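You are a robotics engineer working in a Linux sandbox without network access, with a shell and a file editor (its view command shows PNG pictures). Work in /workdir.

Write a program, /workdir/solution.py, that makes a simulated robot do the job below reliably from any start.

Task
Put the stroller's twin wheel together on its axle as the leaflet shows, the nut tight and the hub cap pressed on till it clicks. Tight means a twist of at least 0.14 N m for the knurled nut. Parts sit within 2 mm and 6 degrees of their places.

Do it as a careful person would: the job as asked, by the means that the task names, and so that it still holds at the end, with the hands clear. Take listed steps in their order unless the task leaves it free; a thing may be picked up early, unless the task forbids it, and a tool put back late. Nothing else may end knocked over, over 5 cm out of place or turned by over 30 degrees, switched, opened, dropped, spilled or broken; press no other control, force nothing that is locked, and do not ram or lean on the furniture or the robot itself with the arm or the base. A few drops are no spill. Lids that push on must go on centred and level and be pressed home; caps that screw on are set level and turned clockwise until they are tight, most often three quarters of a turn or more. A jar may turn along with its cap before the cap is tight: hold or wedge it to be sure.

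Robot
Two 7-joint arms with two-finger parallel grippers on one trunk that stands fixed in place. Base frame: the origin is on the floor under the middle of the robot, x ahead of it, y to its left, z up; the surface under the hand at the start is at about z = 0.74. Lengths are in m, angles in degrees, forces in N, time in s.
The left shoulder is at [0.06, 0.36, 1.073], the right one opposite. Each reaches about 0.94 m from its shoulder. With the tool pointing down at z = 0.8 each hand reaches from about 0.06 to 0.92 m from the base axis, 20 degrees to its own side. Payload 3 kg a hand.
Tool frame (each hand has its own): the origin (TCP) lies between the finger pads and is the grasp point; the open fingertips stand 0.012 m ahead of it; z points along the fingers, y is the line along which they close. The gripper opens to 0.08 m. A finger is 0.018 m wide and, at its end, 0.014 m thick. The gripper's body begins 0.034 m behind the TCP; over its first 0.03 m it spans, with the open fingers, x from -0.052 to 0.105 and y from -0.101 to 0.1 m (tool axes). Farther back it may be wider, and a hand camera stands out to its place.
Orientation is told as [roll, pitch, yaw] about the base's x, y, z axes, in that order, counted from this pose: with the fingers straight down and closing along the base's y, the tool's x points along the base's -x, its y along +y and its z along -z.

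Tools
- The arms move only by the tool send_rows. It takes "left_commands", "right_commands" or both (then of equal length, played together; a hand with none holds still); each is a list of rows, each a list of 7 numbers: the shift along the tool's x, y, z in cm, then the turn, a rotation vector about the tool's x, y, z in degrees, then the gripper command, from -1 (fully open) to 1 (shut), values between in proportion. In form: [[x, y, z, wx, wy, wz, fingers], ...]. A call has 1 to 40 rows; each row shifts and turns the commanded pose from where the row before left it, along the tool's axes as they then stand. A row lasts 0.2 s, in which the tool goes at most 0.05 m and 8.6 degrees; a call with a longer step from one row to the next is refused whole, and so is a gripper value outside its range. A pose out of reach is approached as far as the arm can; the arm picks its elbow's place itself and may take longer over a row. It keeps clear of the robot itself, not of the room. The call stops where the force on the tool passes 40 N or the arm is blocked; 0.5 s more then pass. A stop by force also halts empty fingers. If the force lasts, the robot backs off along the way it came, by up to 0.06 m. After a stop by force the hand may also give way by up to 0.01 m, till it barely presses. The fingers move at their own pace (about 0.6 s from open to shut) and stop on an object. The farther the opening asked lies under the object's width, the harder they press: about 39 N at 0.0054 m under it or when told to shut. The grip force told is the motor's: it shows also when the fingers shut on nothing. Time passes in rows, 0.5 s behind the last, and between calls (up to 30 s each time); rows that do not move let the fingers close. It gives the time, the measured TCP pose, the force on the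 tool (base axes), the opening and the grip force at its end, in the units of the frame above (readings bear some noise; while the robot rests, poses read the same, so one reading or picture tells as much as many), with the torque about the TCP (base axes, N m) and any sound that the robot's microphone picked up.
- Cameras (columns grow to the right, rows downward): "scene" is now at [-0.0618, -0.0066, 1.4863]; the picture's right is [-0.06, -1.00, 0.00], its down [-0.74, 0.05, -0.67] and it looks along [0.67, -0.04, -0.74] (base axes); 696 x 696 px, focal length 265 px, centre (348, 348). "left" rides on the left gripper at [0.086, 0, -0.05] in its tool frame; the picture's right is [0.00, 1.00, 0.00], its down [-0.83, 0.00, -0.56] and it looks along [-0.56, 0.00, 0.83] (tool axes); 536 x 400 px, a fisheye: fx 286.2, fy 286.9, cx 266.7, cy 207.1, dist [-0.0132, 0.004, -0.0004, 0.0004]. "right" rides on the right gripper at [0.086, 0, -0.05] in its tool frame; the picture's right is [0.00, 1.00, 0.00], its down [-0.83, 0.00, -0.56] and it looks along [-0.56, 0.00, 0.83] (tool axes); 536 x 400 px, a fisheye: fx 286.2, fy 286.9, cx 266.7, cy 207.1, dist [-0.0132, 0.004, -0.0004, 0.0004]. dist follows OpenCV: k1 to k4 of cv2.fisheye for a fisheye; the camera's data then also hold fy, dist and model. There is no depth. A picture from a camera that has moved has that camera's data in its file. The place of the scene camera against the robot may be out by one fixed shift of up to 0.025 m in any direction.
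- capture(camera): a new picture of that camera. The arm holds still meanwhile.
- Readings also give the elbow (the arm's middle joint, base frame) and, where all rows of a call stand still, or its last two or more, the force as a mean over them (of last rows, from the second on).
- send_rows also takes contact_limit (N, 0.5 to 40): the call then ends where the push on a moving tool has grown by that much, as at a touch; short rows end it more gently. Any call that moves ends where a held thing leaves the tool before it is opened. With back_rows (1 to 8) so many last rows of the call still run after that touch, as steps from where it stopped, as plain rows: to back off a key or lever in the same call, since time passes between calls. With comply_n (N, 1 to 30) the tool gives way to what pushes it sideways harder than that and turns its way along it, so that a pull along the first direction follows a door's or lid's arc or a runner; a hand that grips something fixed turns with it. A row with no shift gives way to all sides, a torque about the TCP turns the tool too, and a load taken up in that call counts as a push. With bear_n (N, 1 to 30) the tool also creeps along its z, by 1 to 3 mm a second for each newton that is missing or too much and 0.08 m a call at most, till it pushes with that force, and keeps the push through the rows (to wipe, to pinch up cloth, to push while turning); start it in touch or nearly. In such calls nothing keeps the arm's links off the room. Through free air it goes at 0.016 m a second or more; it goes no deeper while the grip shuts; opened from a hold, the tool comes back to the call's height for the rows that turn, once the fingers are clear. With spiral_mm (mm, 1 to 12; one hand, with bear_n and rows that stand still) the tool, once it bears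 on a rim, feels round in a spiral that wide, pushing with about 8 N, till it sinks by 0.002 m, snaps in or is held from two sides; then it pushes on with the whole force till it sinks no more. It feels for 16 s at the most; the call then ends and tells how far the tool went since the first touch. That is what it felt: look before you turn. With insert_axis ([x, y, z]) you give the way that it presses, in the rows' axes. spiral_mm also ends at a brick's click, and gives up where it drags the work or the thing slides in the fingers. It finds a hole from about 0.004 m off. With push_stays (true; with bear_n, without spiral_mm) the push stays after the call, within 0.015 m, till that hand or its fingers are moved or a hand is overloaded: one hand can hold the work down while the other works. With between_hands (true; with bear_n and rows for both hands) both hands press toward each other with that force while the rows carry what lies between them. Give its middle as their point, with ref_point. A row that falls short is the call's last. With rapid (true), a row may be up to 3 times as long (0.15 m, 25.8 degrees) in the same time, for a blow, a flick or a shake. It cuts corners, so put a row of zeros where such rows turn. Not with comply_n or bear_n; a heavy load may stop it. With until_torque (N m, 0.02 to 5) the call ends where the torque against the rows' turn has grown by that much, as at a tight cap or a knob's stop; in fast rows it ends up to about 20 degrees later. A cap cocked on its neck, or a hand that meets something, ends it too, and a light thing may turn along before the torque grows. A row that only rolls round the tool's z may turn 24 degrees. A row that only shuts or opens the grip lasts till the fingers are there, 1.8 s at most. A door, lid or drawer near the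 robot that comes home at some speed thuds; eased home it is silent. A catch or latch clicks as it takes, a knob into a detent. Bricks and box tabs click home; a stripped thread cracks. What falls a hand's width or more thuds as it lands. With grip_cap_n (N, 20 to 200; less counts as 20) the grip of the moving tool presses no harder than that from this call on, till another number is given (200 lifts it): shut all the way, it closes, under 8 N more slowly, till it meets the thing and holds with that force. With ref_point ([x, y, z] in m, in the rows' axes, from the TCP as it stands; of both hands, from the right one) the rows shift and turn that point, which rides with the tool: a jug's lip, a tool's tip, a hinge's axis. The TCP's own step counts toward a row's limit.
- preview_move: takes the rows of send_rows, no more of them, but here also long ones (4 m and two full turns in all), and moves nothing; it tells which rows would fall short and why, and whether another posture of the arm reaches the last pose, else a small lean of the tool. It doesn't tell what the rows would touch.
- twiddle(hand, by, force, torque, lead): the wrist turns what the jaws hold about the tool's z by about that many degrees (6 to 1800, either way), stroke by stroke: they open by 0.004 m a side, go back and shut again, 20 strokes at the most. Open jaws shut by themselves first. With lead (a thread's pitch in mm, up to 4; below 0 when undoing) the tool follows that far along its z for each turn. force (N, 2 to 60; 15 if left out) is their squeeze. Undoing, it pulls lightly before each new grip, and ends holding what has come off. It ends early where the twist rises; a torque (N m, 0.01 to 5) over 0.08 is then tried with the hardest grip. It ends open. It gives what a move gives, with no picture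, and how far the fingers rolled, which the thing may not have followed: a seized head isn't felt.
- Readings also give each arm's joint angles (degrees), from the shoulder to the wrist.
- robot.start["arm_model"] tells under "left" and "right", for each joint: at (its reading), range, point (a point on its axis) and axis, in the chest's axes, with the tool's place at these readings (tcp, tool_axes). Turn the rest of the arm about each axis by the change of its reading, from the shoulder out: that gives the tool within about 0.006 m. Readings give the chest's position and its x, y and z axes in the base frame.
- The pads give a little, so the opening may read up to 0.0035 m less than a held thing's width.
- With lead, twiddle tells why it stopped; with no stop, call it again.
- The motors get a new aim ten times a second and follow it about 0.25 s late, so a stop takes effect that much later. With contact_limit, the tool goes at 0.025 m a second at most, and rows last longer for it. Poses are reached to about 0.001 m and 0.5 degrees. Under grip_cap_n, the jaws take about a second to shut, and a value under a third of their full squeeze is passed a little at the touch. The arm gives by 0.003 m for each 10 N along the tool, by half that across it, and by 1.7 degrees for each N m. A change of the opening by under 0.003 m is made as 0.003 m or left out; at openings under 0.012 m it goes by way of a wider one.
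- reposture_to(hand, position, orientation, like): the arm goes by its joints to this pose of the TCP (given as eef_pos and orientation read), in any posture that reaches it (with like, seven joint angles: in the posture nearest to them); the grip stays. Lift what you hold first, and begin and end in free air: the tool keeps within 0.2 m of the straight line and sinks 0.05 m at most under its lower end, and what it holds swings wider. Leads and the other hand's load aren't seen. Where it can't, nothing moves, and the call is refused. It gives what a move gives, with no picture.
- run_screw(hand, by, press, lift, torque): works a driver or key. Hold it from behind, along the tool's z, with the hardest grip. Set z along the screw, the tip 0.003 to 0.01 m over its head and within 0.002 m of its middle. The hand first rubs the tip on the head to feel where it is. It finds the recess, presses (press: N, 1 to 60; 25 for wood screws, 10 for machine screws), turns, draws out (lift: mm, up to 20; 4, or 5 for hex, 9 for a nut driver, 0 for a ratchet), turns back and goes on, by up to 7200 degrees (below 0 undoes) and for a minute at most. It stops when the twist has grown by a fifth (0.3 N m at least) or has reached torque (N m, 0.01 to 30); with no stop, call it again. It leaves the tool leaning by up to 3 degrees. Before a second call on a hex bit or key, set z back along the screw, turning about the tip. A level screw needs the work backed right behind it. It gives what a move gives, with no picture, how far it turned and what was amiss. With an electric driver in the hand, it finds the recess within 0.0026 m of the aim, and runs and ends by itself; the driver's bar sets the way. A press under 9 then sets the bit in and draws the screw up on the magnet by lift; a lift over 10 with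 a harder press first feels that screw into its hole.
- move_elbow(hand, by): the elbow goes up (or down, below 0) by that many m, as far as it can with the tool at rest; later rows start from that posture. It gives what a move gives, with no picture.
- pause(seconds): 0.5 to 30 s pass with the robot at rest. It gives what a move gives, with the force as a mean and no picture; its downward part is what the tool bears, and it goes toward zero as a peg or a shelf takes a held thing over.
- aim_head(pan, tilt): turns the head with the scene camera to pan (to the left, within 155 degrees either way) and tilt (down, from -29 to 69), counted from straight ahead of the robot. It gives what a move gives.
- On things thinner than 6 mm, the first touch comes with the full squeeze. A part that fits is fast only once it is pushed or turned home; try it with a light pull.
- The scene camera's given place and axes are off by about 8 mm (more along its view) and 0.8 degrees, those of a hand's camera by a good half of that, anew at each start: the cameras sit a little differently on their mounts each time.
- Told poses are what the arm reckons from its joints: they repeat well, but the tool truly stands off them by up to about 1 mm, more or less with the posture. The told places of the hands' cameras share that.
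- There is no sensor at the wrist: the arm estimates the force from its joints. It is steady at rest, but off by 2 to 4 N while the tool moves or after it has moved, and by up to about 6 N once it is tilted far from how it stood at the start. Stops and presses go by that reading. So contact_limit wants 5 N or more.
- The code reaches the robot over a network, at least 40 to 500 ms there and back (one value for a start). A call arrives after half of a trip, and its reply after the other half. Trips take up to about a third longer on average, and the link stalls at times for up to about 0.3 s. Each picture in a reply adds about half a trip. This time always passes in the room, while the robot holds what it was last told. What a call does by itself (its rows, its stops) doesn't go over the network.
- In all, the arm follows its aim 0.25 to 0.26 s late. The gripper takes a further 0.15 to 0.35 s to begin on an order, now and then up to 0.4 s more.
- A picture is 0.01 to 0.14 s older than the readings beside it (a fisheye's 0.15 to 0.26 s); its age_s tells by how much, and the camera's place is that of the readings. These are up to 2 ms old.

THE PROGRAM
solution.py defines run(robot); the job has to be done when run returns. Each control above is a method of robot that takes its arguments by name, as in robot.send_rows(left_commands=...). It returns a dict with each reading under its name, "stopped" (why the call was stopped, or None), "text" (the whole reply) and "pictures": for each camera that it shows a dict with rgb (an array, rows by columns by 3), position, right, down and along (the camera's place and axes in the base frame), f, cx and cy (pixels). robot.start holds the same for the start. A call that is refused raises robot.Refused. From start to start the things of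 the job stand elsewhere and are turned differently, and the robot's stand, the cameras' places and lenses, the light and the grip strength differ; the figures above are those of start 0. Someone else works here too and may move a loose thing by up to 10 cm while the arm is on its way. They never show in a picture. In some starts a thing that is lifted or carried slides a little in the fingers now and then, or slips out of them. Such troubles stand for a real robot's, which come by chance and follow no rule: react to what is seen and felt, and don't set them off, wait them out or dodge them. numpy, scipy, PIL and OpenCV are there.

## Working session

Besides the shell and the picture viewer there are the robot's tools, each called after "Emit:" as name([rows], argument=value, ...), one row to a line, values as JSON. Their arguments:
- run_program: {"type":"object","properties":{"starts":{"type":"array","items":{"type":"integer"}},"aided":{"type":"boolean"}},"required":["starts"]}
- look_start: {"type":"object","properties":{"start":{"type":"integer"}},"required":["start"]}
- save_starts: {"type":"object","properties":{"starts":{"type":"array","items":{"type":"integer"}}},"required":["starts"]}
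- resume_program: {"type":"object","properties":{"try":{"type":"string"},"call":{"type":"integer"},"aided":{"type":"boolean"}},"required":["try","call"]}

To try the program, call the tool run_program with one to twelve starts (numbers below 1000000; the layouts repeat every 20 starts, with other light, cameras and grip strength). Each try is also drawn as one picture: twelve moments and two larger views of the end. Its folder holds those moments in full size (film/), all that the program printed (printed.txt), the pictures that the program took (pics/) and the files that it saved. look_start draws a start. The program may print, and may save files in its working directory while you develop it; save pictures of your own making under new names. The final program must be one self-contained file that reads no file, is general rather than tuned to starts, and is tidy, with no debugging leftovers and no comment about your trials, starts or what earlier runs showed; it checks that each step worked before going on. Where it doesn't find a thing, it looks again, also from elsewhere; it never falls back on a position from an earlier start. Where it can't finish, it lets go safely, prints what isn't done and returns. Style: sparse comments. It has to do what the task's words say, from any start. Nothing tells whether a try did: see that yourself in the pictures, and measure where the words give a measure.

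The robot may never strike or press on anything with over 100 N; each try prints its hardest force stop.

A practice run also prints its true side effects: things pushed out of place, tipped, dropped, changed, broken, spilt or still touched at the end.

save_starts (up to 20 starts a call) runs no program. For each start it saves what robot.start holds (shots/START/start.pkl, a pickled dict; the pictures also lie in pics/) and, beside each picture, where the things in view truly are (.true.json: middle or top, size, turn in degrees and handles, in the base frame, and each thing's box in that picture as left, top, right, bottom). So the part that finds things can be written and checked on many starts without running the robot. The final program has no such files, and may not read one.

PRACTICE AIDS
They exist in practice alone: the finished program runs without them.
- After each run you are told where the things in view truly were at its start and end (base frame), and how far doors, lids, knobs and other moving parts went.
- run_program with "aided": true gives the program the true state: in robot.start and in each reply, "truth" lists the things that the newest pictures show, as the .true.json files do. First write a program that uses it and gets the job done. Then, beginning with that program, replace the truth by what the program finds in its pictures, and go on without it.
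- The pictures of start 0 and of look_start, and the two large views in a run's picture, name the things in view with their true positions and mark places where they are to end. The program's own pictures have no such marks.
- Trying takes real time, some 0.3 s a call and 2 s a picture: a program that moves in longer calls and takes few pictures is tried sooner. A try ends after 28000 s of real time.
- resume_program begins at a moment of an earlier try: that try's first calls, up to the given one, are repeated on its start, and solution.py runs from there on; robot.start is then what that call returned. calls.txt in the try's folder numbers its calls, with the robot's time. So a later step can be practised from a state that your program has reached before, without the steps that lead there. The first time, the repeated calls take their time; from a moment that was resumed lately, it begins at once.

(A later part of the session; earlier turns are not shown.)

```bash
cd /workdir; ls; wc -l src/*.py dev/debug_tail.py; cat src/60_job.py
```

```text
dev
pics
runs
shots
solution.py
src
start0
  359 src/10_vision.py
  250 src/20_find.py
  144 src/30_bench.py
  146 src/40_arm.py
  103 src/50_plan.py
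  499 src/60_job.py
   52 dev/debug_tail.py
 1553 total
# ---------------------------------------------------------------- the job

# The leaflet's order, with the height of each part's top over the hub of the axle wheel.
STEPS = [(RING, 8 * MM), (WASHER, 11 * MM), (BEARING, 18 * MM), (SPACER, 40 * MM), (BRACKET, 45 * MM),
         (BEARING, 47 * MM), (WASHER, 50 * MM), (WHEEL, 75 * MM), (WASHER, 78 * MM), (NUT, 92 * MM), (CAP, 98 * MM)]
PITCH = 1.25 * MM
TIGHT = 0.28
SURE = 0.42


def note(*words):
    pass


class Job:
    def __init__(self, robot):
        readings = dict(robot.start)
        self.arms = [Arm(robot, hand, readings) for hand in ("right", "left")]
        self.bench = None
        self.axle_seen_by = None

    @property
    def axle(self):
        return self.bench.axle

    @property
    def tip(self):
        return self.axle.pose.place(ROD_LENGTH * UP)

    # ---- getting about

    def park(self, arm):
        if apart(arm.aim.p, arm.home.p) > 0.01:
            arm.rise(TRAVEL)
            arm.move(arm.home)

    def travel(self, arm, goal, held=None):
        """Goes to the goal, or to a safe height over it, with the other arm out of the way."""
        self.park(self.arms[self.arms[0] is arm])
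        hangs = 0.105 if held and held.kind is AXLE else 0.0
        safe = [max(TRAVEL, 0.80 + hangs, 0.885 - (BODY @ pose.R.T)[:, 2].min()) for pose in (arm.aim, goal)]
        arm.rise(max(safe))
        above = goal.shifted(max(0, max(safe) - goal.p[2]) * UP)
        route = [above]
        if self.bench:
            heights = self.bench.heights(10 * MM)
            if any(self.bench.lift_needed(heights, pose.place(BODY)) > 0 for pose in arm.path(arm.aim, above, 0.02)):
                back = self.bench.back - 0.12
                route = [pose.shifted([min(0, back - pose.p[0]), 0, 0]) for pose in (arm.aim, above)] + route
        for pose in route:
            stopped = arm.move(pose, 0.03 if held else 0.04)
            if stopped:
                raise Setback(f"the {arm.hand} hand was stopped on its way: {stopped}")

    def view_from(self, arm, place, yaw):
        """A view from a place, or from as near to it as the hand can get."""
        pose = tool_pose(place, yaw)
        heights = self.bench.heights(15 * MM) if self.bench else None
        while arm.stretch(pose) > WRIST_REACH - 0.01 or (
                self.bench and self.bench.lift_needed(heights, pose.place(BODY)) > 0):
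            pose = pose.shifted(0.005 * unit((arm.shoulder - pose.p) * [1, 1, 0]))
        self.travel(arm, pose)
        return arm.look()

    def nearest_arm(self, place):
        return min(self.arms, key=lambda arm: apart(place, arm.shoulder))

    def views_of(self, arm, place, turned=0):
        """Two views of a place from above, from a little apart."""
        arm.opening = OPEN
        yaw = arm.middle_yaw(place) + (45 - turned) * SIDE[arm.hand]
        R = tool_pose(place, yaw).R
        offsets = ([-45 * MM, 40 * MM, 0], [-25 * MM, -40 * MM, 0])
        return [self.view_from(arm, np.r_[place[:2], TRAVEL] + R @ offset, yaw) for offset in offsets]

    # ---- getting to know the bench

    def survey(self, spots, height, yaw=0):
        views = []
        for arm in self.arms:
            arm.opening = OPEN
            own = [self.view_from(arm, [x, y * SIDE[arm.hand], height], yaw * SIDE[arm.hand]) for x, y in spots]
            arm.cast = colour_cast(own) if arm.cast is None else arm.cast
            for view in own:
                view.cast = arm.cast
                views.append((arm, view))
        return views

    def find_axle(self, views):
        """Maps the bench and tells the wheel with the axle from the loose one."""
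        self.bench = bench = Bench(views)
        wheels = bench.candidates(WHEEL, views)[:3]
        for wheel in wheels:
            wheel.pose = resting(WHEEL, UP, bench.level_for(WHEEL, wheel.pose.p), wheel)
        rods = [rod_share(wheel, views) for wheel in wheels]
        note("rods", np.round(rods, 2))
        if not rods or max(rods) < 0.45:
            return False
        bench.axle = Thing(AXLE, wheels[int(np.argmax(rods))].pose)
        bench.things.append(bench.axle)
        return True

    def calibrate(self, arm):
        """Learns how the camera sits on the hand from views all round the axle wheel."""
        centre, side, views = self.axle.pose.p, SIDE[arm.hand], []
        for twist, height, aside in ((100, 0.92, 0), (45, 0.96, 0.09), (45, 0.96, -0.09), (10, 0.92, 0),
                                     (-35, 0.99, 0), (-80, 0.92, 0)):
            yaw = arm.middle_yaw(centre) + twist * side
            place = np.r_[centre[:2], height] + aside * yaw_turn(yaw)[:, 1]
            views.append(self.view_from(arm, place, yaw))
        fix, pose, share = calibrate(views, self.axle.pose, arm.mount_fix, self.axle.foot)
        level = BOARD if pose.tilt < 1.5 and self.bench.level_for(WHEEL, pose.p) == BOARD else TABLE
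        fix, pose, share = calibrate(views, pose, fix, level)
        note("calibrate", arm.hand, np.round(fix[:3] / MM, 1), np.round(np.degrees(fix[3:]), 2), "share %.2f" % share, Thing(AXLE, pose))
        if share < 0.7:
            raise Setback(f"the {arm.hand} camera's views of the axle wheel do not agree")
        arm.mount_fix, self.axle_seen_by = fix, arm
        self.axle.pose = pose if pose.tilt > 1.5 else Pose(pose.p)

    def prepare(self):
        for arm in self.arms:
            arm.move(tool_pose([min(arm.aim.p[0], 0.46), arm.aim.p[1], 0.98]))
        views = []
        for spots, height in (([(0.44, 0.26), (0.68, 0.28), (0.66, 0.06)], 0.98), ([(0.55, 0.35), (0.52, 0.1)], 0.96),
                              ([(0.75, 0.3), (0.72, 0.1), (0.4, 0.1)], 0.94)):
            views += self.survey(spots, height)
            if not self.find_axle([v for _, v in views]):
                continue
            try:
                for arm in self.arms[::-1]:
                    self.calibrate(arm)
                break
            except Setback as trouble:
                note(trouble)
        else:
            raise Setback("the wheel with the axle was not found")
        for arm, view in views:
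            view.remount(arm.mount_fix)
        axle, views = self.axle, [v for _, v in views]
        self.bench = bench = Bench(views)
        bench.axle, bench.things = axle, [axle]
        bench.take_stock(views, {kind: kind.count for kind in LOOSE})
        bench.stands = [np.r_[t.pose.p[:2], STAND] for t in bench.things if t.kind.rests_on == STAND]
        note("stock", *bench.things)

    def search(self, kind, near=None):
        """Looks for the missing parts of a kind, first near a place and then all over the table."""
        bench = self.bench
        missing = kind.count - len(bench.of_kind(kind)) - sum(k is kind for k, _ in bench.stack)
        rounds = [lambda h=h, y=y: [v for _, v in self.survey(
            [(0.42, 0.05), (0.42, 0.3), (0.6, 0.36), (0.78, 0.32), (0.76, 0.08), (0.6, 0.1)], h, y)]
            for h, y in ((0.97, 0), (0.94, -60))]
        if near is not None:
            rounds.insert(0, lambda: self.views_of(self.nearest_arm(near), near, 60))
        for views in rounds:
            for sighting in bench.candidates(kind, views())[:missing + 2]:
                thing = self.inspect(sighting) if sighting.score > 0.3 else None
                if thing:
                    bench.things.append(thing)
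                    return thing
        raise Setback(f"the {kind.name} is not to be found")

    def inspect(self, thing, arm=None):
        """Measures a thing from close by, following it if it was moved. Returns it as it is now, or None."""
        place = thing.pose.p
        for turned in (0, 0, 60):
            views = self.views_of(arm or self.nearest_arm(place), place, turned)
            found = [locate(s, [s.view] + [v for v in views if v is not s.view])
                     for s in self.bench.candidates(thing.kind, views, place, thing)[:3]]
            note("inspect", *found)
            found = [t for t in found if t.score > SURE]
            if not found:
                continue
            best = max(found, key=lambda t: t.score - apart(t.pose.p, place))
            if best.kind is BRACKET:
                best.pose = pedal_turn(best.pose, best.view)
            if apart(best.pose.p, place) < 0.03:
                thing.pose, thing.score = best.pose, best.score
                return thing
            place = best.pose.p
        return None

    def track_axle(self, arm, views):
        """Measures where the axle stands from the rim of the upper wheel on it."""
        height = next((h for kind, h in self.bench.stack if kind is WHEEL), 0)
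        spread = leeway(3, 3, 1, 1, 1, 1) if height else leeway(3, 3, 0.2, 0.02, 0.02, 1)
        guess = Pose(self.axle.pose.p + height * UP)
        start = best_guesses([RIM], views[0], [guess], lattice((8, 8, 0), 1), 1)[0]
        pose, share = max((fit([RIM], views, s, spread) for s in (guess, start)), key=lambda r: r[1])
        note("axle", arm.hand, "moved", np.round((pose.p - guess.p) / MM, 2), "tilt %.1f share %.2f" % (pose.tilt, share))
        if share < 0.15:
            return False
        self.axle.pose, self.axle_seen_by = Pose(np.r_[pose.p[:2], self.axle.pose.p[2]]), arm
        return True

    def sight_axle(self, arm):
        """With an empty hand, measures the axle wheel, following it if it was moved."""
        views = self.views_of(arm, self.axle.pose.p)
        if self.track_axle(arm, views):
            return views
        raise Setback("the axle wheel is not where it was")

    # ---- taking and laying down

    def take(self, arm, thing, grip):
        """Grips a thing and lifts it. Returns its pose in the tool's frame."""
        kind = thing.kind
        top = max(place[2] for place, _ in thing.discs())
        lowest = grip.tool.place(finger_points(kind.width, grip.opening))[:, 2].min()
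        clear = (top + 8 * MM - lowest) * UP
        arm.opening = OPEN if kind.radius < 15 * MM else grip.opening
        self.travel(arm, grip.tool.shifted(clear))
        if arm.lower(grip.tool.shifted(clear), 5 * MM, 10):
            raise Setback(f"something is in the way over the {kind.name}")
        flat = thing.pose.tilt < 1
        spread = leeway(3, 3, 0.05, 0.05, 0.05, 0.05) if flat else leeway(1.5, 1.5, 1, 3, 3, 3)
        pose, share = fit(kind.edges, [arm.look()], thing.pose, spread, reaches=(5, 3, 2, 1.5, 1.2))
        shift = pose.p - thing.pose.p
        note("pregrasp", np.round(shift / MM, 2), "share %.2f" % share)
        if share < 0.3 or np.linalg.norm(shift) > 4 * MM:
            raise Setback(f"the {kind.name} is not where it was")
        thing.pose = pose
        arm.opening = grip.opening
        arm.move(grip.tool.shifted(clear + shift), rest=2)
        arm.settle(0.4 * MM)
        goal = grip.tool.shifted(shift * [1, 1, 0])
        if arm.lower(goal, 1.5 * MM):
            short = arm.pose.p[2] - goal.p[2]
            note("short", short)
            if short > 2 * MM:
                raise Setback(f"the fingers met something at the {kind.name}")
            arm.rise(arm.aim.p[2] + 0.5 * MM)
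        arm.rest()
        hold = arm.pose.inverse() @ pose
        arm.jaws(0)
        if not arm.holds(kind):
            width = arm.width
            arm.jaws(grip.opening)
            raise Setback(f"the fingers closed to {width / MM:.0f} mm on the {kind.name}")
        square = turn(swing(hold.axis, unit(hold.axis * [1, 0, 1])))
        hold = Pose(hold.p * [1, 0, 1], square @ hold.R)
        arm.rise(arm.aim.p[2] + 0.02, 5 * MM)
        self.check_hold(arm, kind)
        note("took", arm.width, Held(arm, kind, hold))
        return hold

    def check_hold(self, arm, kind):
        if not arm.holds(kind):
            raise Setback(f"the {kind.name} slipped out of the fingers")

    def lay_down(self, arm, thing, hold):
        """Stands a held thing on a free spot."""
        kind = thing.kind
        goal = plan_set_down(self.bench, arm, thing, hold, self.bench.free_spots(thing))
        self.travel(arm, goal, thing)
        self.check_hold(arm, kind)
        if not arm.lower(goal.shifted(10 * MM * UP), 5 * MM):
            arm.lower(goal.shifted(-3 * MM * UP), 0.8 * MM, 6)
        note("laid", (arm.pose.p - goal.p) / MM)
        thing.pose = Pose((goal @ hold).p, (goal @ hold).R if thing.pose.tilt > 60 else turn(swing((goal @ hold).axis, UP)) @ (goal @ hold).R)
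        self.let_go(arm, kind)

    def let_go(self, arm, kind):
        arm.jaws(kind.width + 14 * MM)
        arm.rest(2)
        arm.rise(min(arm.aim.p[2] + 0.03, TRAVEL), 6 * MM)
        arm.rise(TRAVEL)

    def grasp(self, thing):
        """Finds a thing and takes it with the hand that suits best."""
        arm = self.nearest_arm(thing.pose.p)
        if not self.inspect(thing, arm):
            self.bench.things.remove(thing)
            thing = self.search(thing.kind, thing.pose.p)
            return self.grasp(thing)
        plans = [(grips[0], a) for a in self.arms for grips in [plan_grips(self.bench, a, thing)] if grips]
        if not plans:
            raise Setback(f"there is no room to grip the {thing.kind.name}")
        grip, taker = min(plans, key=lambda p: p[0].cost + 2 * (p[1] is not arm))
        note("grip", taker.hand, np.round(taker.angles(grip.tool)), "open %.3f firm %d cost %.1f" % (grip.opening, grip.firm, grip.cost), thing)
        return taker, thing, grip, self.take(taker, thing, grip)

    def move_aside(self, thing):
        arm, thing, _, hold = self.grasp(thing)
        self.lay_down(arm, thing, hold)

    def stand_axle(self):
        """Makes the axle wheel lie level where both hands reach it."""
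        axle, bench = self.axle, self.bench
        edge = cv2.distanceTransform(bench.on_board.astype(np.uint8), cv2.DIST_L2, 5) * bench.grid.cell
        for _ in range(4):
            inset = edge[bench.grid.index(axle.pose.p)]
            if (axle.pose.tilt < 1 and not 0 < inset < 35 * MM
                    and max(apart(axle.pose.p, arm.shoulder) for arm in self.arms) < BOTH_REACH):
                return
            self.attempt(self.move_aside, axle)
            if not self.inspect(axle):
                break
            self.axle_seen_by = None
        raise Setback("the axle wheel could not be laid level")

    def attempt(self, step, *args):
        try:
            step(*args)
            return True
        except Setback as trouble:
            note("SETBACK", trouble)
            self.recover()
            return False

    def recover(self):
        for arm in self.arms:
            arm.aim = arm.pose
            if arm.opening == 0:
                arm.jaws(arm.width + 14 * MM)
            arm.rise(TRAVEL, 0.01)

    def clear_round_axle(self):
        """Moves away what the hand could no longer get at once the upper wheel is on."""
        for kind in (NUT, CAP):
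            for thing in self.bench.of_kind(kind):
                if apart(thing.pose.p, self.axle.pose.p) < 0.165:
                    self.attempt(self.move_aside, thing)

    def fetch(self, kind):
        """Takes a part of a kind in a grip that is fit for the axle."""
        for _ in range(4):
            known = self.bench.of_kind(kind) or [self.search(kind)]
            thing = min(known, key=lambda t: apart(t.pose.p, self.axle.pose.p))
            if self.axle_seen_by is not self.nearest_arm(thing.pose.p):
                self.sight_axle(self.nearest_arm(thing.pose.p))
            arm, thing, grip, hold = self.grasp(thing)
            if grip.firm:
                return arm, thing, hold
            self.lay_down(arm, thing, hold)
        raise Setback(f"the {kind.name} could not be gripped squarely")

    # ---- on the axle

    def line_up(self, arm, thing, hold, gap):
        """Brings a held part upright over the axle, its foot a gap above the tip. Returns its hold."""
        kind = thing.kind
        yaw = plan_threading(self.bench, arm, kind, hold, self.tip + kind.height * UP)

        def above(height):
            return over(self.tip + (kind.height + height) * UP, yaw, hold)

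        beside = above(0.03)
        self.travel(arm, beside.shifted(-55 * MM * unit(beside.R[:, 0] * [1, 1, 0])), thing)
        self.check_hold(arm, kind)
        views = [arm.look()]
        arm.move(above(0.03), 0.02)
        arm.move(above(gap + 14 * MM), 0.01)
        self.check_hold(arm, kind)
        views.append(arm.look())
        if not self.track_axle(arm, views):
            raise Setback("the axle wheel is not where it was")
        before = hold
        hold, share = fit_in_hand(kind, hold, views)
        note("in hand", np.round(hold.step_from(before) * [1e3, 1e3, 1e3, 57.3, 57.3, 57.3], 2), "share %.2f" % share, Held(arm, kind, hold))
        arm.move(above(gap + 3 * MM), 5 * MM, rest=1)
        arm.settle()
        return hold

    def foot_of(self, arm, kind, hold):
        return (arm.pose @ hold).p[2] - kind.height

    def sink_to(self, arm, kind, hold, foot, step, force=6):
        return arm.lower(arm.aim.shifted((foot + kind.height - (arm.aim @ hold).p[2]) * UP), step, force)

    def feel_round(self, arm, width):
        arm.bear(np.zeros((2, 6)), 7, spiral_mm=width, insert_axis=[float(v) for v in -UP @ arm.aim.R])

    def thread(self, arm, thing, hold, seat):
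        """Brings a part down over the axle as far as the hand can go, and lets it slide home."""
        kind = thing.kind
        for _ in range(3):
            hold = self.line_up(arm, thing, hold, 0)
            tip = self.tip[2]
            met = self.sink_to(arm, kind, hold, tip - 7 * MM, 0.8 * MM)
            note("enter", met, "%.1f" % ((self.foot_of(arm, kind, hold) - tip) / MM), arm.read("wrist_force"))
            if met and self.foot_of(arm, kind, hold) > tip - 4 * MM:
                self.feel_round(arm, 3)
                note("SPIRAL", "%.1f" % ((self.foot_of(arm, kind, hold) - tip) / MM), arm.readings["stopped"])
            self.check_hold(arm, kind)
            if self.foot_of(arm, kind, hold) < tip - 4 * MM:
                break
            arm.rise(arm.aim.p[2] + 0.015, 3 * MM)
        else:
            self.lay_down(arm, thing, hold)
            raise Setback(f"the {kind.name} did not go on the axle")
        below = self.axle.pose.p[2] + max([0] + [h for _, h in self.bench.stack])
        tool = arm.aim
        palm = (30 * MM - 6 * MM * np.hypot(*tool.axis[:2]) + tool.local(self.tip)[2]) / abs(tool.axis[2])
        fingers = tool.place(finger_points(kind.width, kind.width))[:, 2].min() - below - 1.5 * MM
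        foot = (tool @ hold).p[2] - kind.height
        foot = max(foot - min(palm, fingers if kind is not BRACKET else palm), self.axle.pose.p[2] + seat - kind.height + 1 * MM)
        if foot < (tool @ hold).p[2] - kind.height - 0.5 * MM:
            met = self.sink_to(arm, kind, hold, foot, 1.5 * MM)
            note("sink", met, "%.1f" % ((self.foot_of(arm, kind, hold) - foot) / MM), arm.read("wrist_force"))
            if met and kind is BRACKET and self.foot_of(arm, kind, hold) > foot + 3 * MM:
                self.feel_round(arm, 2)
                note("SPIRAL", "%.1f" % ((self.foot_of(arm, kind, hold) - foot) / MM), arm.readings["stopped"])
        self.let_go(arm, kind)

    def on_axle(self, arm, kind, seat):
        """Looks for a part on the axle. Returns it, or None."""
        yaw = arm.angles(arm.aim)[0]
        arm.opening = OPEN
        views = []
        for turned in (0, -70 * np.sign(arm.twist(arm.aim))):
            views.append(self.view_from(arm, np.r_[self.tip[:2], TRAVEL], yaw + turned))
        if kind is not WHEEL:
            self.track_axle(arm, views)
        home = Pose(self.axle.pose.p + seat * UP)
        rises = np.arange(0, ROD_LENGTH + kind.height - seat, 1 * MM)
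        guesses = [Pose(home.p, turn(np.radians(t) * yaw_turn(a)[:, 0])) for t, a in [(0, 0)] + [(14, a) for a in range(0, 360, 60)]]
        starts = [home] + best_guesses(kind.edges, views[0], guesses, rises[:, None] * UP, 3)
        found = []
        for start in starts:
            pose, share = fit(kind.edges, views, start, leeway(1, 1, 3, 5, 5, 1))
            thing = Thing(kind, pose, share + 0.05 * (start is home))
            note("  on axle? dz %.1f dxy %.1f tilt %.1f share %.2f colour %.2f" % ((pose.p[2] - home.p[2]) / MM, apart(pose.p, home.p) / MM, pose.tilt, share, face_colour(thing, views)), thing) if start is home or share > 0.35 and pose.p[2] - home.p[2] > 2 * MM else None
            found.append(thing)
        best = max(found, key=lambda t: t.score)
        return best if best.score > 0.3 else None

    def screw_on(self, arm, thing, hold, seat):
        """Starts the nut on the thread, runs it down and tightens it, bearing on it to hold the wheel."""
        hold = self.line_up(arm, thing, hold, 0)
        self.sink_to(arm, NUT, hold, self.tip[2] - 4 * MM, 0.6 * MM)
        note("nut on", "%.1f" % ((self.foot_of(arm, NUT, hold) - self.tip[2]) / MM))
        stops = 0
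        for stroke in range(14):
            arm.bear(np.zeros((3, 6)), 10)
            z, yaw = arm.pose.p[2], arm.angles(arm.pose)[0]
            span = arm.twist(arm.pose) + TWIST
            while span > 10 and stops < 2:
                rows = int(min(span // 8, 40))
                step = np.r_[0, 0, 0, -np.radians(8) * hold.axis]
                stopped = arm.bear([step] * rows, 10, until_torque=TIGHT, ref_point=[float(v) for v in hold.p])
                left = arm.twist(arm.pose) + TWIST
                stops = (stops + 1 if span - left < 25 else 1) if stopped else 0
                note("  stroke", stroke, "turned %.0f sank %.2f" % (span - left, (z - arm.pose.p[2]) / MM), arm.read("moment"), arm.read("wrist_force"), arm.width, (stopped or "")[:90])
                span = left
            top = (arm.pose @ hold).p
            arm.jaws(NUT.width + 12 * MM)
            if stops >= 2:
                break
            place = np.r_[top[:2], top[2] + 3 * MM]
            arm.move(tool_pose(place, arm.middle_yaw(place) + TWIST - 10), rest=1)
            arm.settle(0.4 * MM)
            hold = arm.pose.inverse() @ Pose(np.r_[arm.pose.p[:2], top[2]])
            arm.jaws(0)
        note("nut top %.1f" % ((top[2] - self.axle.pose.p[2]) / MM), arm.read("moment"))
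        self.let_go(arm, NUT)

    def press_on(self, arm, thing, hold, seat):
        """Sets the cap over the nut and presses it till it clicks."""
        hold = self.line_up(arm, thing, hold, 6 * MM)
        foot = self.axle.pose.p[2] + seat - CAP.height
        clicked = False
        for force in (6, 10, 12, 12):
            self.sink_to(arm, CAP, hold, foot - 10 * MM, 0.8 * MM, force)
            clicked = clicked or bool(arm.readings["heard"])
            note("cap", force, "%.1f" % ((self.foot_of(arm, CAP, hold) - foot) / MM), arm.read("wrist_force"), arm.readings["heard"])
            if clicked:
                break
        self.let_go(arm, CAP)

    def mount(self, kind, seat):
        arm, thing, hold = self.fetch(kind)
        {NUT: self.screw_on, CAP: self.press_on}.get(kind, self.thread)(arm, thing, hold, seat)
        self.bench.things.remove(thing)
        found = self.on_axle(arm, kind, seat)
        if not found:
            raise Setback(f"the {kind.name} is not on the axle")
        self.bench.stack.append((kind, seat))

    def work(self):
        self.prepare()
        self.stand_axle()
        self.clear_round_axle()
        for kind, seat in STEPS:
            note("==", kind.name)
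            if not any(self.attempt(self.mount, kind, seat) for _ in range(3)):
                raise Setback(f"the {kind.name} could not be put on")


def run(robot):
    job = Job(robot)
    try:
        job.work()
        print("The twin wheel is assembled.")
    except Setback as trouble:
        job.recover()
        print(f"Not finished: {trouble}.")
    for arm in job.arms:
        job.park(arm)
```

```bash
cd /workdir; cat src/40_arm.py src/50_plan.py; cat dev/debug_tail.py dev/build.py
```

```text
# ---------------------------------------------------------------- the arms

OPEN = 0.08
TRAVEL = 0.92
WRIST_REACH = 0.708
TWIST = 150
TOUCH = 7


class Setback(Exception):
    """A step did not work out; it may be tried again."""


def tool_pose(p, yaw=0.0, pitch=0.0, roll=0.0):
    return Pose(np.array(p, float), Rotation.from_euler("xyz", [roll, pitch, yaw], degrees=True).as_matrix() @ TOOL_DOWN)


def box_points(x, y, z):
    return np.stack(np.meshgrid(x, y, z), -1).reshape(-1, 3) * MM


def finger_points(inner, opening):
    """The space that the fingers take between two openings."""
    near, far = inner / 2 / MM, opening / 2 / MM
    tips = box_points([-9, -4.5, 0, 4.5, 9], np.linspace(near, far + 14, 8), [12])
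    shanks = np.r_[box_points([-9, 0, 9], [far + 18], [-2]), box_points([-10, 0, 10], [far + 22, far + 30], [-16])]
    return np.r_[tips, shanks, tips * [1, -1, 1], shanks * [1, -1, 1]]


def body_points():
    palm = box_points(np.linspace(-56, 105, 12), np.linspace(-101, 101, 15), [-34])
    flanks = np.r_[box_points([-56, 112], np.linspace(-101, 101, 15), [-64, -95]),
                   box_points(np.linspace(-56, 105, 12), [-101, 101], [-64, -95])]
    phi = np.radians(np.arange(0, 360, 10))
    wrist = [np.c_[r * np.cos(phi), r * np.sin(phi), np.full(36, z)] * MM
             for r, z in ((60, -120), (60, -140), (110, -160), (130, -180), (140, -210), (140, -250))]
    return np.concatenate([palm, flanks, *wrist])


BODY = body_points()


class Arm:
    def __init__(self, robot, hand, readings):
        self.robot, self.hand, self.readings = robot, hand, readings
        self.shoulder = SHOULDER[hand]
        self.aim = self.pose
        self.opening = OPEN
        self.mount_fix, self.cast = np.zeros(6), None
        self.home = tool_pose([0.38, self.shoulder[1], 0.98])

    def read(self, name):
        return self.readings[f"{self.hand}_{name}"]

    @property
    def pose(self):
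        roll, pitch, yaw = self.read("orientation")
        return tool_pose(self.read("eef_pos"), yaw, pitch, roll)

    @property
    def width(self):
        return self.read("grip_width")

    def middle_yaw(self, p):
        """The yaw at which the wrist is in the middle of its range."""
        return np.degrees(np.arctan2(p[1] - self.shoulder[1], p[0] - self.shoulder[0])) - 45 * SIDE[self.hand]

    def angles(self, pose):
        roll, pitch, yaw = Rotation.from_matrix(pose.R @ TOOL_DOWN).as_euler("xyz", degrees=True)
        middle = self.middle_yaw(pose.p - 0.2 * pose.axis)
        return np.array([middle + (yaw - middle + 180) % 360 - 180, pitch, roll])

    def stretch(self, pose):
        """The distance from the shoulder to the wrist that a pose calls for."""
        to_wrist = pose.p - 0.207 * pose.axis - self.shoulder
        along = to_wrist @ pose.axis
        return np.hypot(along, np.sqrt(to_wrist @ to_wrist - along ** 2) - 0.088)

    def twist(self, pose):
        return self.angles(pose)[0] - self.middle_yaw(pose.p - 0.2 * pose.axis)

    def reaches(self, pose):
        return self.stretch(pose) <= WRIST_REACH and abs(self.twist(pose)) <= TWIST + 1

    def path(self, start, goal, step=0.04, turn_step=8.0):
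        a, b = self.angles(start), self.angles(goal)
        n = max(1, int(np.ceil(max(np.linalg.norm(goal.p - start.p) / step, np.linalg.norm(b - a) * 1.05 / turn_step))))
        return [tool_pose(start.p + (goal.p - start.p) * k / n, *(a + (b - a) * k / n)) for k in range(1, n + 1)]

    def send(self, steps, **options):
        """Plays steps (shift and turn in the tool's axes). Returns why it stopped early, if it did."""
        fingers = float(np.clip(1 - 2 * self.opening / OPEN, -1, 1))
        rows = [[*map(float, 100 * s[:3]), *map(float, np.degrees(s[3:])), fingers] for s in np.array(steps)]
        for first in range(0, len(rows), 40):
            reply = self.robot.send_rows(**{f"{self.hand}_commands": rows[first:first + 40]}, **options)
            self.readings.update(reply, heard=reply.get("heard"))
            if reply["stopped"]:
                self.aim = self.pose
                return reply["stopped"]
        return None

    def move(self, goal, step=0.04, rest=0, **options):
        poses = [self.aim, *self.path(self.aim, goal, step)]
        steps = [(a.inverse() @ b).step_from(Pose(np.zeros(3))) for a, b in zip(poses, poses[1:])]
        self.aim = goal
        return self.send(steps + [np.zeros(6)] * rest, **options)

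    def rest(self, rows=1, **options):
        return self.send(np.zeros((rows, 6)), **options)

    def settle(self, tolerance=0.3 * MM):
        """In free air, trims the commands until the tool stands at its aim."""
        for _ in range(7):
            error = (self.pose.inverse() @ self.aim).step_from(Pose(np.zeros(3)))
            off, askew = np.linalg.norm(error[:3]), np.degrees(np.linalg.norm(error[3:]))
            if off > 0.012 or askew > 5:
                self.aim = self.pose
                raise Setback(f"the {self.hand} hand fell short of its aim")
            if off < tolerance and askew < 0.5:
                return
            self.send([0.7 * error * np.repeat([1, askew > 0.3], 3), np.zeros(6)])

    def rise(self, z, step=0.02):
        if z > self.aim.p[2]:
            self.move(self.aim.shifted((z - self.aim.p[2]) * UP), step)

    def lower(self, goal, step=4 * MM, force=TOUCH):
        """Goes to the goal, feeling its way. Tells whether it met something."""
        return bool(self.move(goal, step, contact_limit=force))

    def bear(self, steps, force, **options):
        stopped = self.send(steps, bear_n=force, **options)
        self.aim = self.pose
        return stopped

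    def jaws(self, opening):
        self.opening = min(opening, OPEN)
        self.rest(2)

    def holds(self, kind):
        return self.opening == 0 and abs(self.width - kind.width) < 4 * MM

    def look(self):
        self.rest(2)
        picture = self.robot.capture(camera=self.hand)["pictures"][self.hand]
        return View(picture, self.pose, self.width, self.mount_fix, self.cast)
# ---------------------------------------------------------------- planning grips

@dataclass
class Grip:
    tool: Pose
    opening: float
    firm: bool
    cost: float


def upright(R, axis):
    """The turn of the tool, from R, that stands a held part's axis (in tool axes) upright."""
    return turn(swing(R @ axis, UP)) @ R


def plan_grips(bench, arm, thing):
    """The ways in which an arm can take a thing from above without touching anything else, the best first."""
    kind, axis = thing.kind, thing.pose.axis
    lying = thing.pose.tilt > 60
    top = thing.pose.place(ROD_LENGTH * UP) if kind is AXLE else thing.pose.p
    contact = thing.middle if lying else top - kind.depth / 2 * axis
    own = thing.discs()[1:] if kind is BRACKET else []
    tight, roomy = (bench.heights(m * MM, thing, own) for m in (1.5, 5))
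    around = bench.heights(8 * MM, thing if kind is AXLE else None)
    openings = (OPEN,) if kind is RING else (kind.width + 18 * MM, kind.width + 10 * MM)
    hinge = np.degrees(np.arctan2(axis[1], axis[0]))
    grips = []
    for yaw in np.arange(0, 360, 10) + (hinge if thing.pose.tilt > 1 else np.degrees(np.arctan2(*thing.pose.R[1::-1, 0]))):
        flat = tool_pose(contact, yaw)
        skew = abs(flat.R[:, 1] @ axis)
        if skew > 0.1:
            continue
        square = 0.0 if lying else np.degrees(np.arctan2(-flat.R[:, 0] @ axis, axis[2]))
        for lean in (0, 4, -4, 8, -8, 12, -12, 16, -16, 22, -22, 30, -30, 42, -42):
            R = tool_pose(contact, yaw, square + lean).R
            tool = Pose(contact - (FINGERTIP - kind.depth / 2) * R[:, 2], R)
            if not arm.reaches(tool):
                continue
            for opening in openings:
                fingers = tool.place(finger_points(kind.width + 4 * MM, min(opening, kind.width + 18 * MM)))
                lift = max(0, bench.lift_needed(tight, fingers) + 0.8 * MM,
                           bench.lift_needed(around, tool.place(BODY)) + 3 * MM)
                if lift > kind.depth / 2 + (2 * MM if kind is BRACKET else 1 * MM):
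                    continue
                if lying:
                    firm = abs(lean) > 40
                elif kind in (NUT, CAP, BRACKET):
                    firm = abs(lean) <= (4 if kind is BRACKET else 0) and lift < 2.5 * MM and skew < 0.04
                else:
                    firm = abs(lean) <= 16
                cramped = bench.lift_needed(roomy, fingers) > lift
                cost = (10 * (not firm) + 0.1 * abs(lean) + 0.5 * lift / MM + 20 * skew + 1.5 * cramped
                        + 0.5 * (opening != openings[0]) + (arm.twist(tool) / 120) ** 2
                        + 40 * max(0, arm.stretch(tool) - 0.69))
                grips.append(Grip(tool.shifted(lift * UP), min(opening, kind.width + 18 * MM), firm, cost))
    return sorted(grips, key=lambda g: g.cost)


def plan_set_down(bench, arm, thing, hold, spots):
    """The tool's pose for standing a held thing on one of the spots, as upright as the hand allows."""
    kind = thing.kind
    tight, around = bench.heights(4 * MM, thing), bench.heights(10 * MM, thing)
    fingers = finger_points(kind.width, kind.width + 18 * MM)
    pitch_now = arm.angles(arm.aim)[1]
    pitch_upright = np.degrees(np.arctan2(hold.axis[0], -hold.axis[2]))
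    shares = (0,) if thing.pose.tilt > 60 else (1, 0.75, 0.5, 0.25, 0)
    options = []
    for rank, spot in enumerate(spots):
        for yaw in arm.angles(arm.aim)[0] + np.arange(-180, 180, 15):
            for share in shares:
                tool = tool_pose([0, 0, 0], yaw, pitch_now + share * (pitch_upright - pitch_now))
                held = Thing(kind, tool @ hold)
                tool = tool.shifted(spot - np.r_[held.middle[:2], held.foot])
                if (arm.reaches(tool) and bench.lift_needed(tight, tool.place(fingers)) < 1 * MM
                        and bench.lift_needed(around, tool.place(BODY)) < -3 * MM):
                    cost = rank + 4 * (1 - share) + abs(arm.angles(tool)[0] - arm.angles(arm.aim)[0]) / 120
                    options.append((cost, tool))
                    break
    if not options:
        raise Setback(f"there is no room to set the {kind.name} down")
    return min(options, key=lambda o: o[0])[1]


def over(place, yaw, hold):
    """The tool's pose that holds a part upright with the middle of its top at a place."""
    R = upright(tool_pose(place, yaw).R, hold.axis)
    return Pose(place - R @ hold.p, R)


def plan_threading(bench, arm, kind, hold, place):
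    """The yaw for bringing a part down the axle: within reach, clear of things, with a plain backdrop."""
    around = bench.heights(10 * MM, bench.axle)
    options = []
    for yaw in arm.middle_yaw(place) + np.arange(-TWIST + 10, TWIST - 9, 5):
        tool = over(place, yaw, hold)
        if arm.reaches(tool) and bench.lift_needed(around, tool.place(BODY)) < 0:
            cost = (arm.twist(tool) / 120) ** 2 + 2 * max(0, -tool.R[0, 0]) + 20 * max(0, arm.stretch(tool) - 0.66)
            if kind is BRACKET:
                cost -= 3 * (tool @ hold).R[1, 0]
            options.append((-yaw if kind is NUT else cost, yaw))
    if not options:
        raise Setback(f"the {arm.hand} hand cannot bring the {kind.name} over the axle")
    return min(options)[1]


# ======== practice logging (not part of the final program)
import pickle as _pickle, traceback as _tb, time as _time
_S = dict(log=[], truth={}, t=0.0, n=0, lines=[])
_NAMES = {'axle wheel': 'axle wheel', 'loose wheel': 'loose wheel', 'brake ring': 'brake ring', 'washer': 'nylon washer', 'bearing': 'ball bearing',
          'spacer sleeve': 'spacer sleeve', 'leg bracket': 'leg bracket', 'knurled nut': 'knurled nut', 'hub cap': 'hub cap'}
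def Held(arm, kind, hold):
    return Thing(kind, arm.pose @ hold)
def _show(x):
    if not isinstance(x, Thing):
        return str(x)
    c = x.middle if x.kind is not AXLE else x.pose.place(31 * MM * UP)
    s = '[%s %.3f,%.3f,%.4f t%.0f q%.2f' % (x.kind.name.split()[-1][:5], *c, x.pose.tilt, x.score)
    ts = [t for t in _S.get('now', []) if t['name'] == _NAMES[x.kind.name]]
    if ts:
        t = min(ts, key=lambda t: np.linalg.norm(t['centre'] - c))
        s += ' err %.1f,%.1f,%.1f T%d' % (*((c - t['centre']) / MM), t['tilt'])
    return s + ']'
def note(*w):
    np.set_printoptions(suppress=True, linewidth=200, precision=2)
    _S['lines'].append('%4.0f #%d p%d ' % (_S['t'], _S['n'], _S.get('pics', 0) - 1) + ' '.join(map(_show, w)))
class _Tap:
    def __init__(s, robot):
        s._r = robot; s.start = robot.start; s.Refused = robot.Refused
        _S['log'].append(('start', {}, robot.start))
    def __getattr__(s, name):
        f = getattr(s._r, name)
        def call(**k):
            r = f(**k); _S['n'] += 1
            _S['t'] = r.get('time_s', _S['t'])
            if name == 'capture':
                _S['pics'] = _S.get('pics', 0) + 1
                if 'truth' in r: _S['now'] = [t for t in r['truth'] if 'size' in t]
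            _S['log'].append((name, k, r))
            odd = [key for key in r if 'leant' in key or 'slip' in key]
            st = r.get('stopped')
            if odd or (st and 'as much as was asked' not in st and 'until_torque' not in k and 'spiral_mm' not in k): note('!!', (st or '')[:170], odd)
            if r.get('heard'): note('HEARD', r['heard'])
            return r
        return call
_run = run
def run(robot):
    t0 = _time.process_time()
    try:
        _run(_Tap(robot))
    except Exception:
        note('CRASH', _tb.format_exc()[-900:]); print(_tb.format_exc()[-600:])
    finally:
        open('log.txt', 'w').write('\n'.join(_S['lines']) + '\n')
        _pickle.dump(_S['log'], open('tap.pkl', 'wb'))
        print('cpu %.0f s; flags:' % (_time.process_time() - t0), ' | '.join(l[:110] for l in _S['lines'] if any(k in l for k in ('SETBACK', '!!', 'SPIRAL', 'COAX')))[:700])
import glob,sys,re
src='\n\n'.join(open(f).read() for f in sorted(glob.glob('/workdir/src/[0-9]*.py')))
if len(sys.argv)>1 and sys.argv[1]=='final':
    src=re.sub(r'def note\(\*words\):\n    pass\n\n\n','',src)
    src=re.sub(r'(?m)^ *note\(.*\n','',src)
else:
    src+=open('/workdir/dev/debug_tail.py').read()
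compile(src,'solution.py','exec')
open('/workdir/solution.py','w').write(src)
print(len(src.splitlines()),'lines')
```

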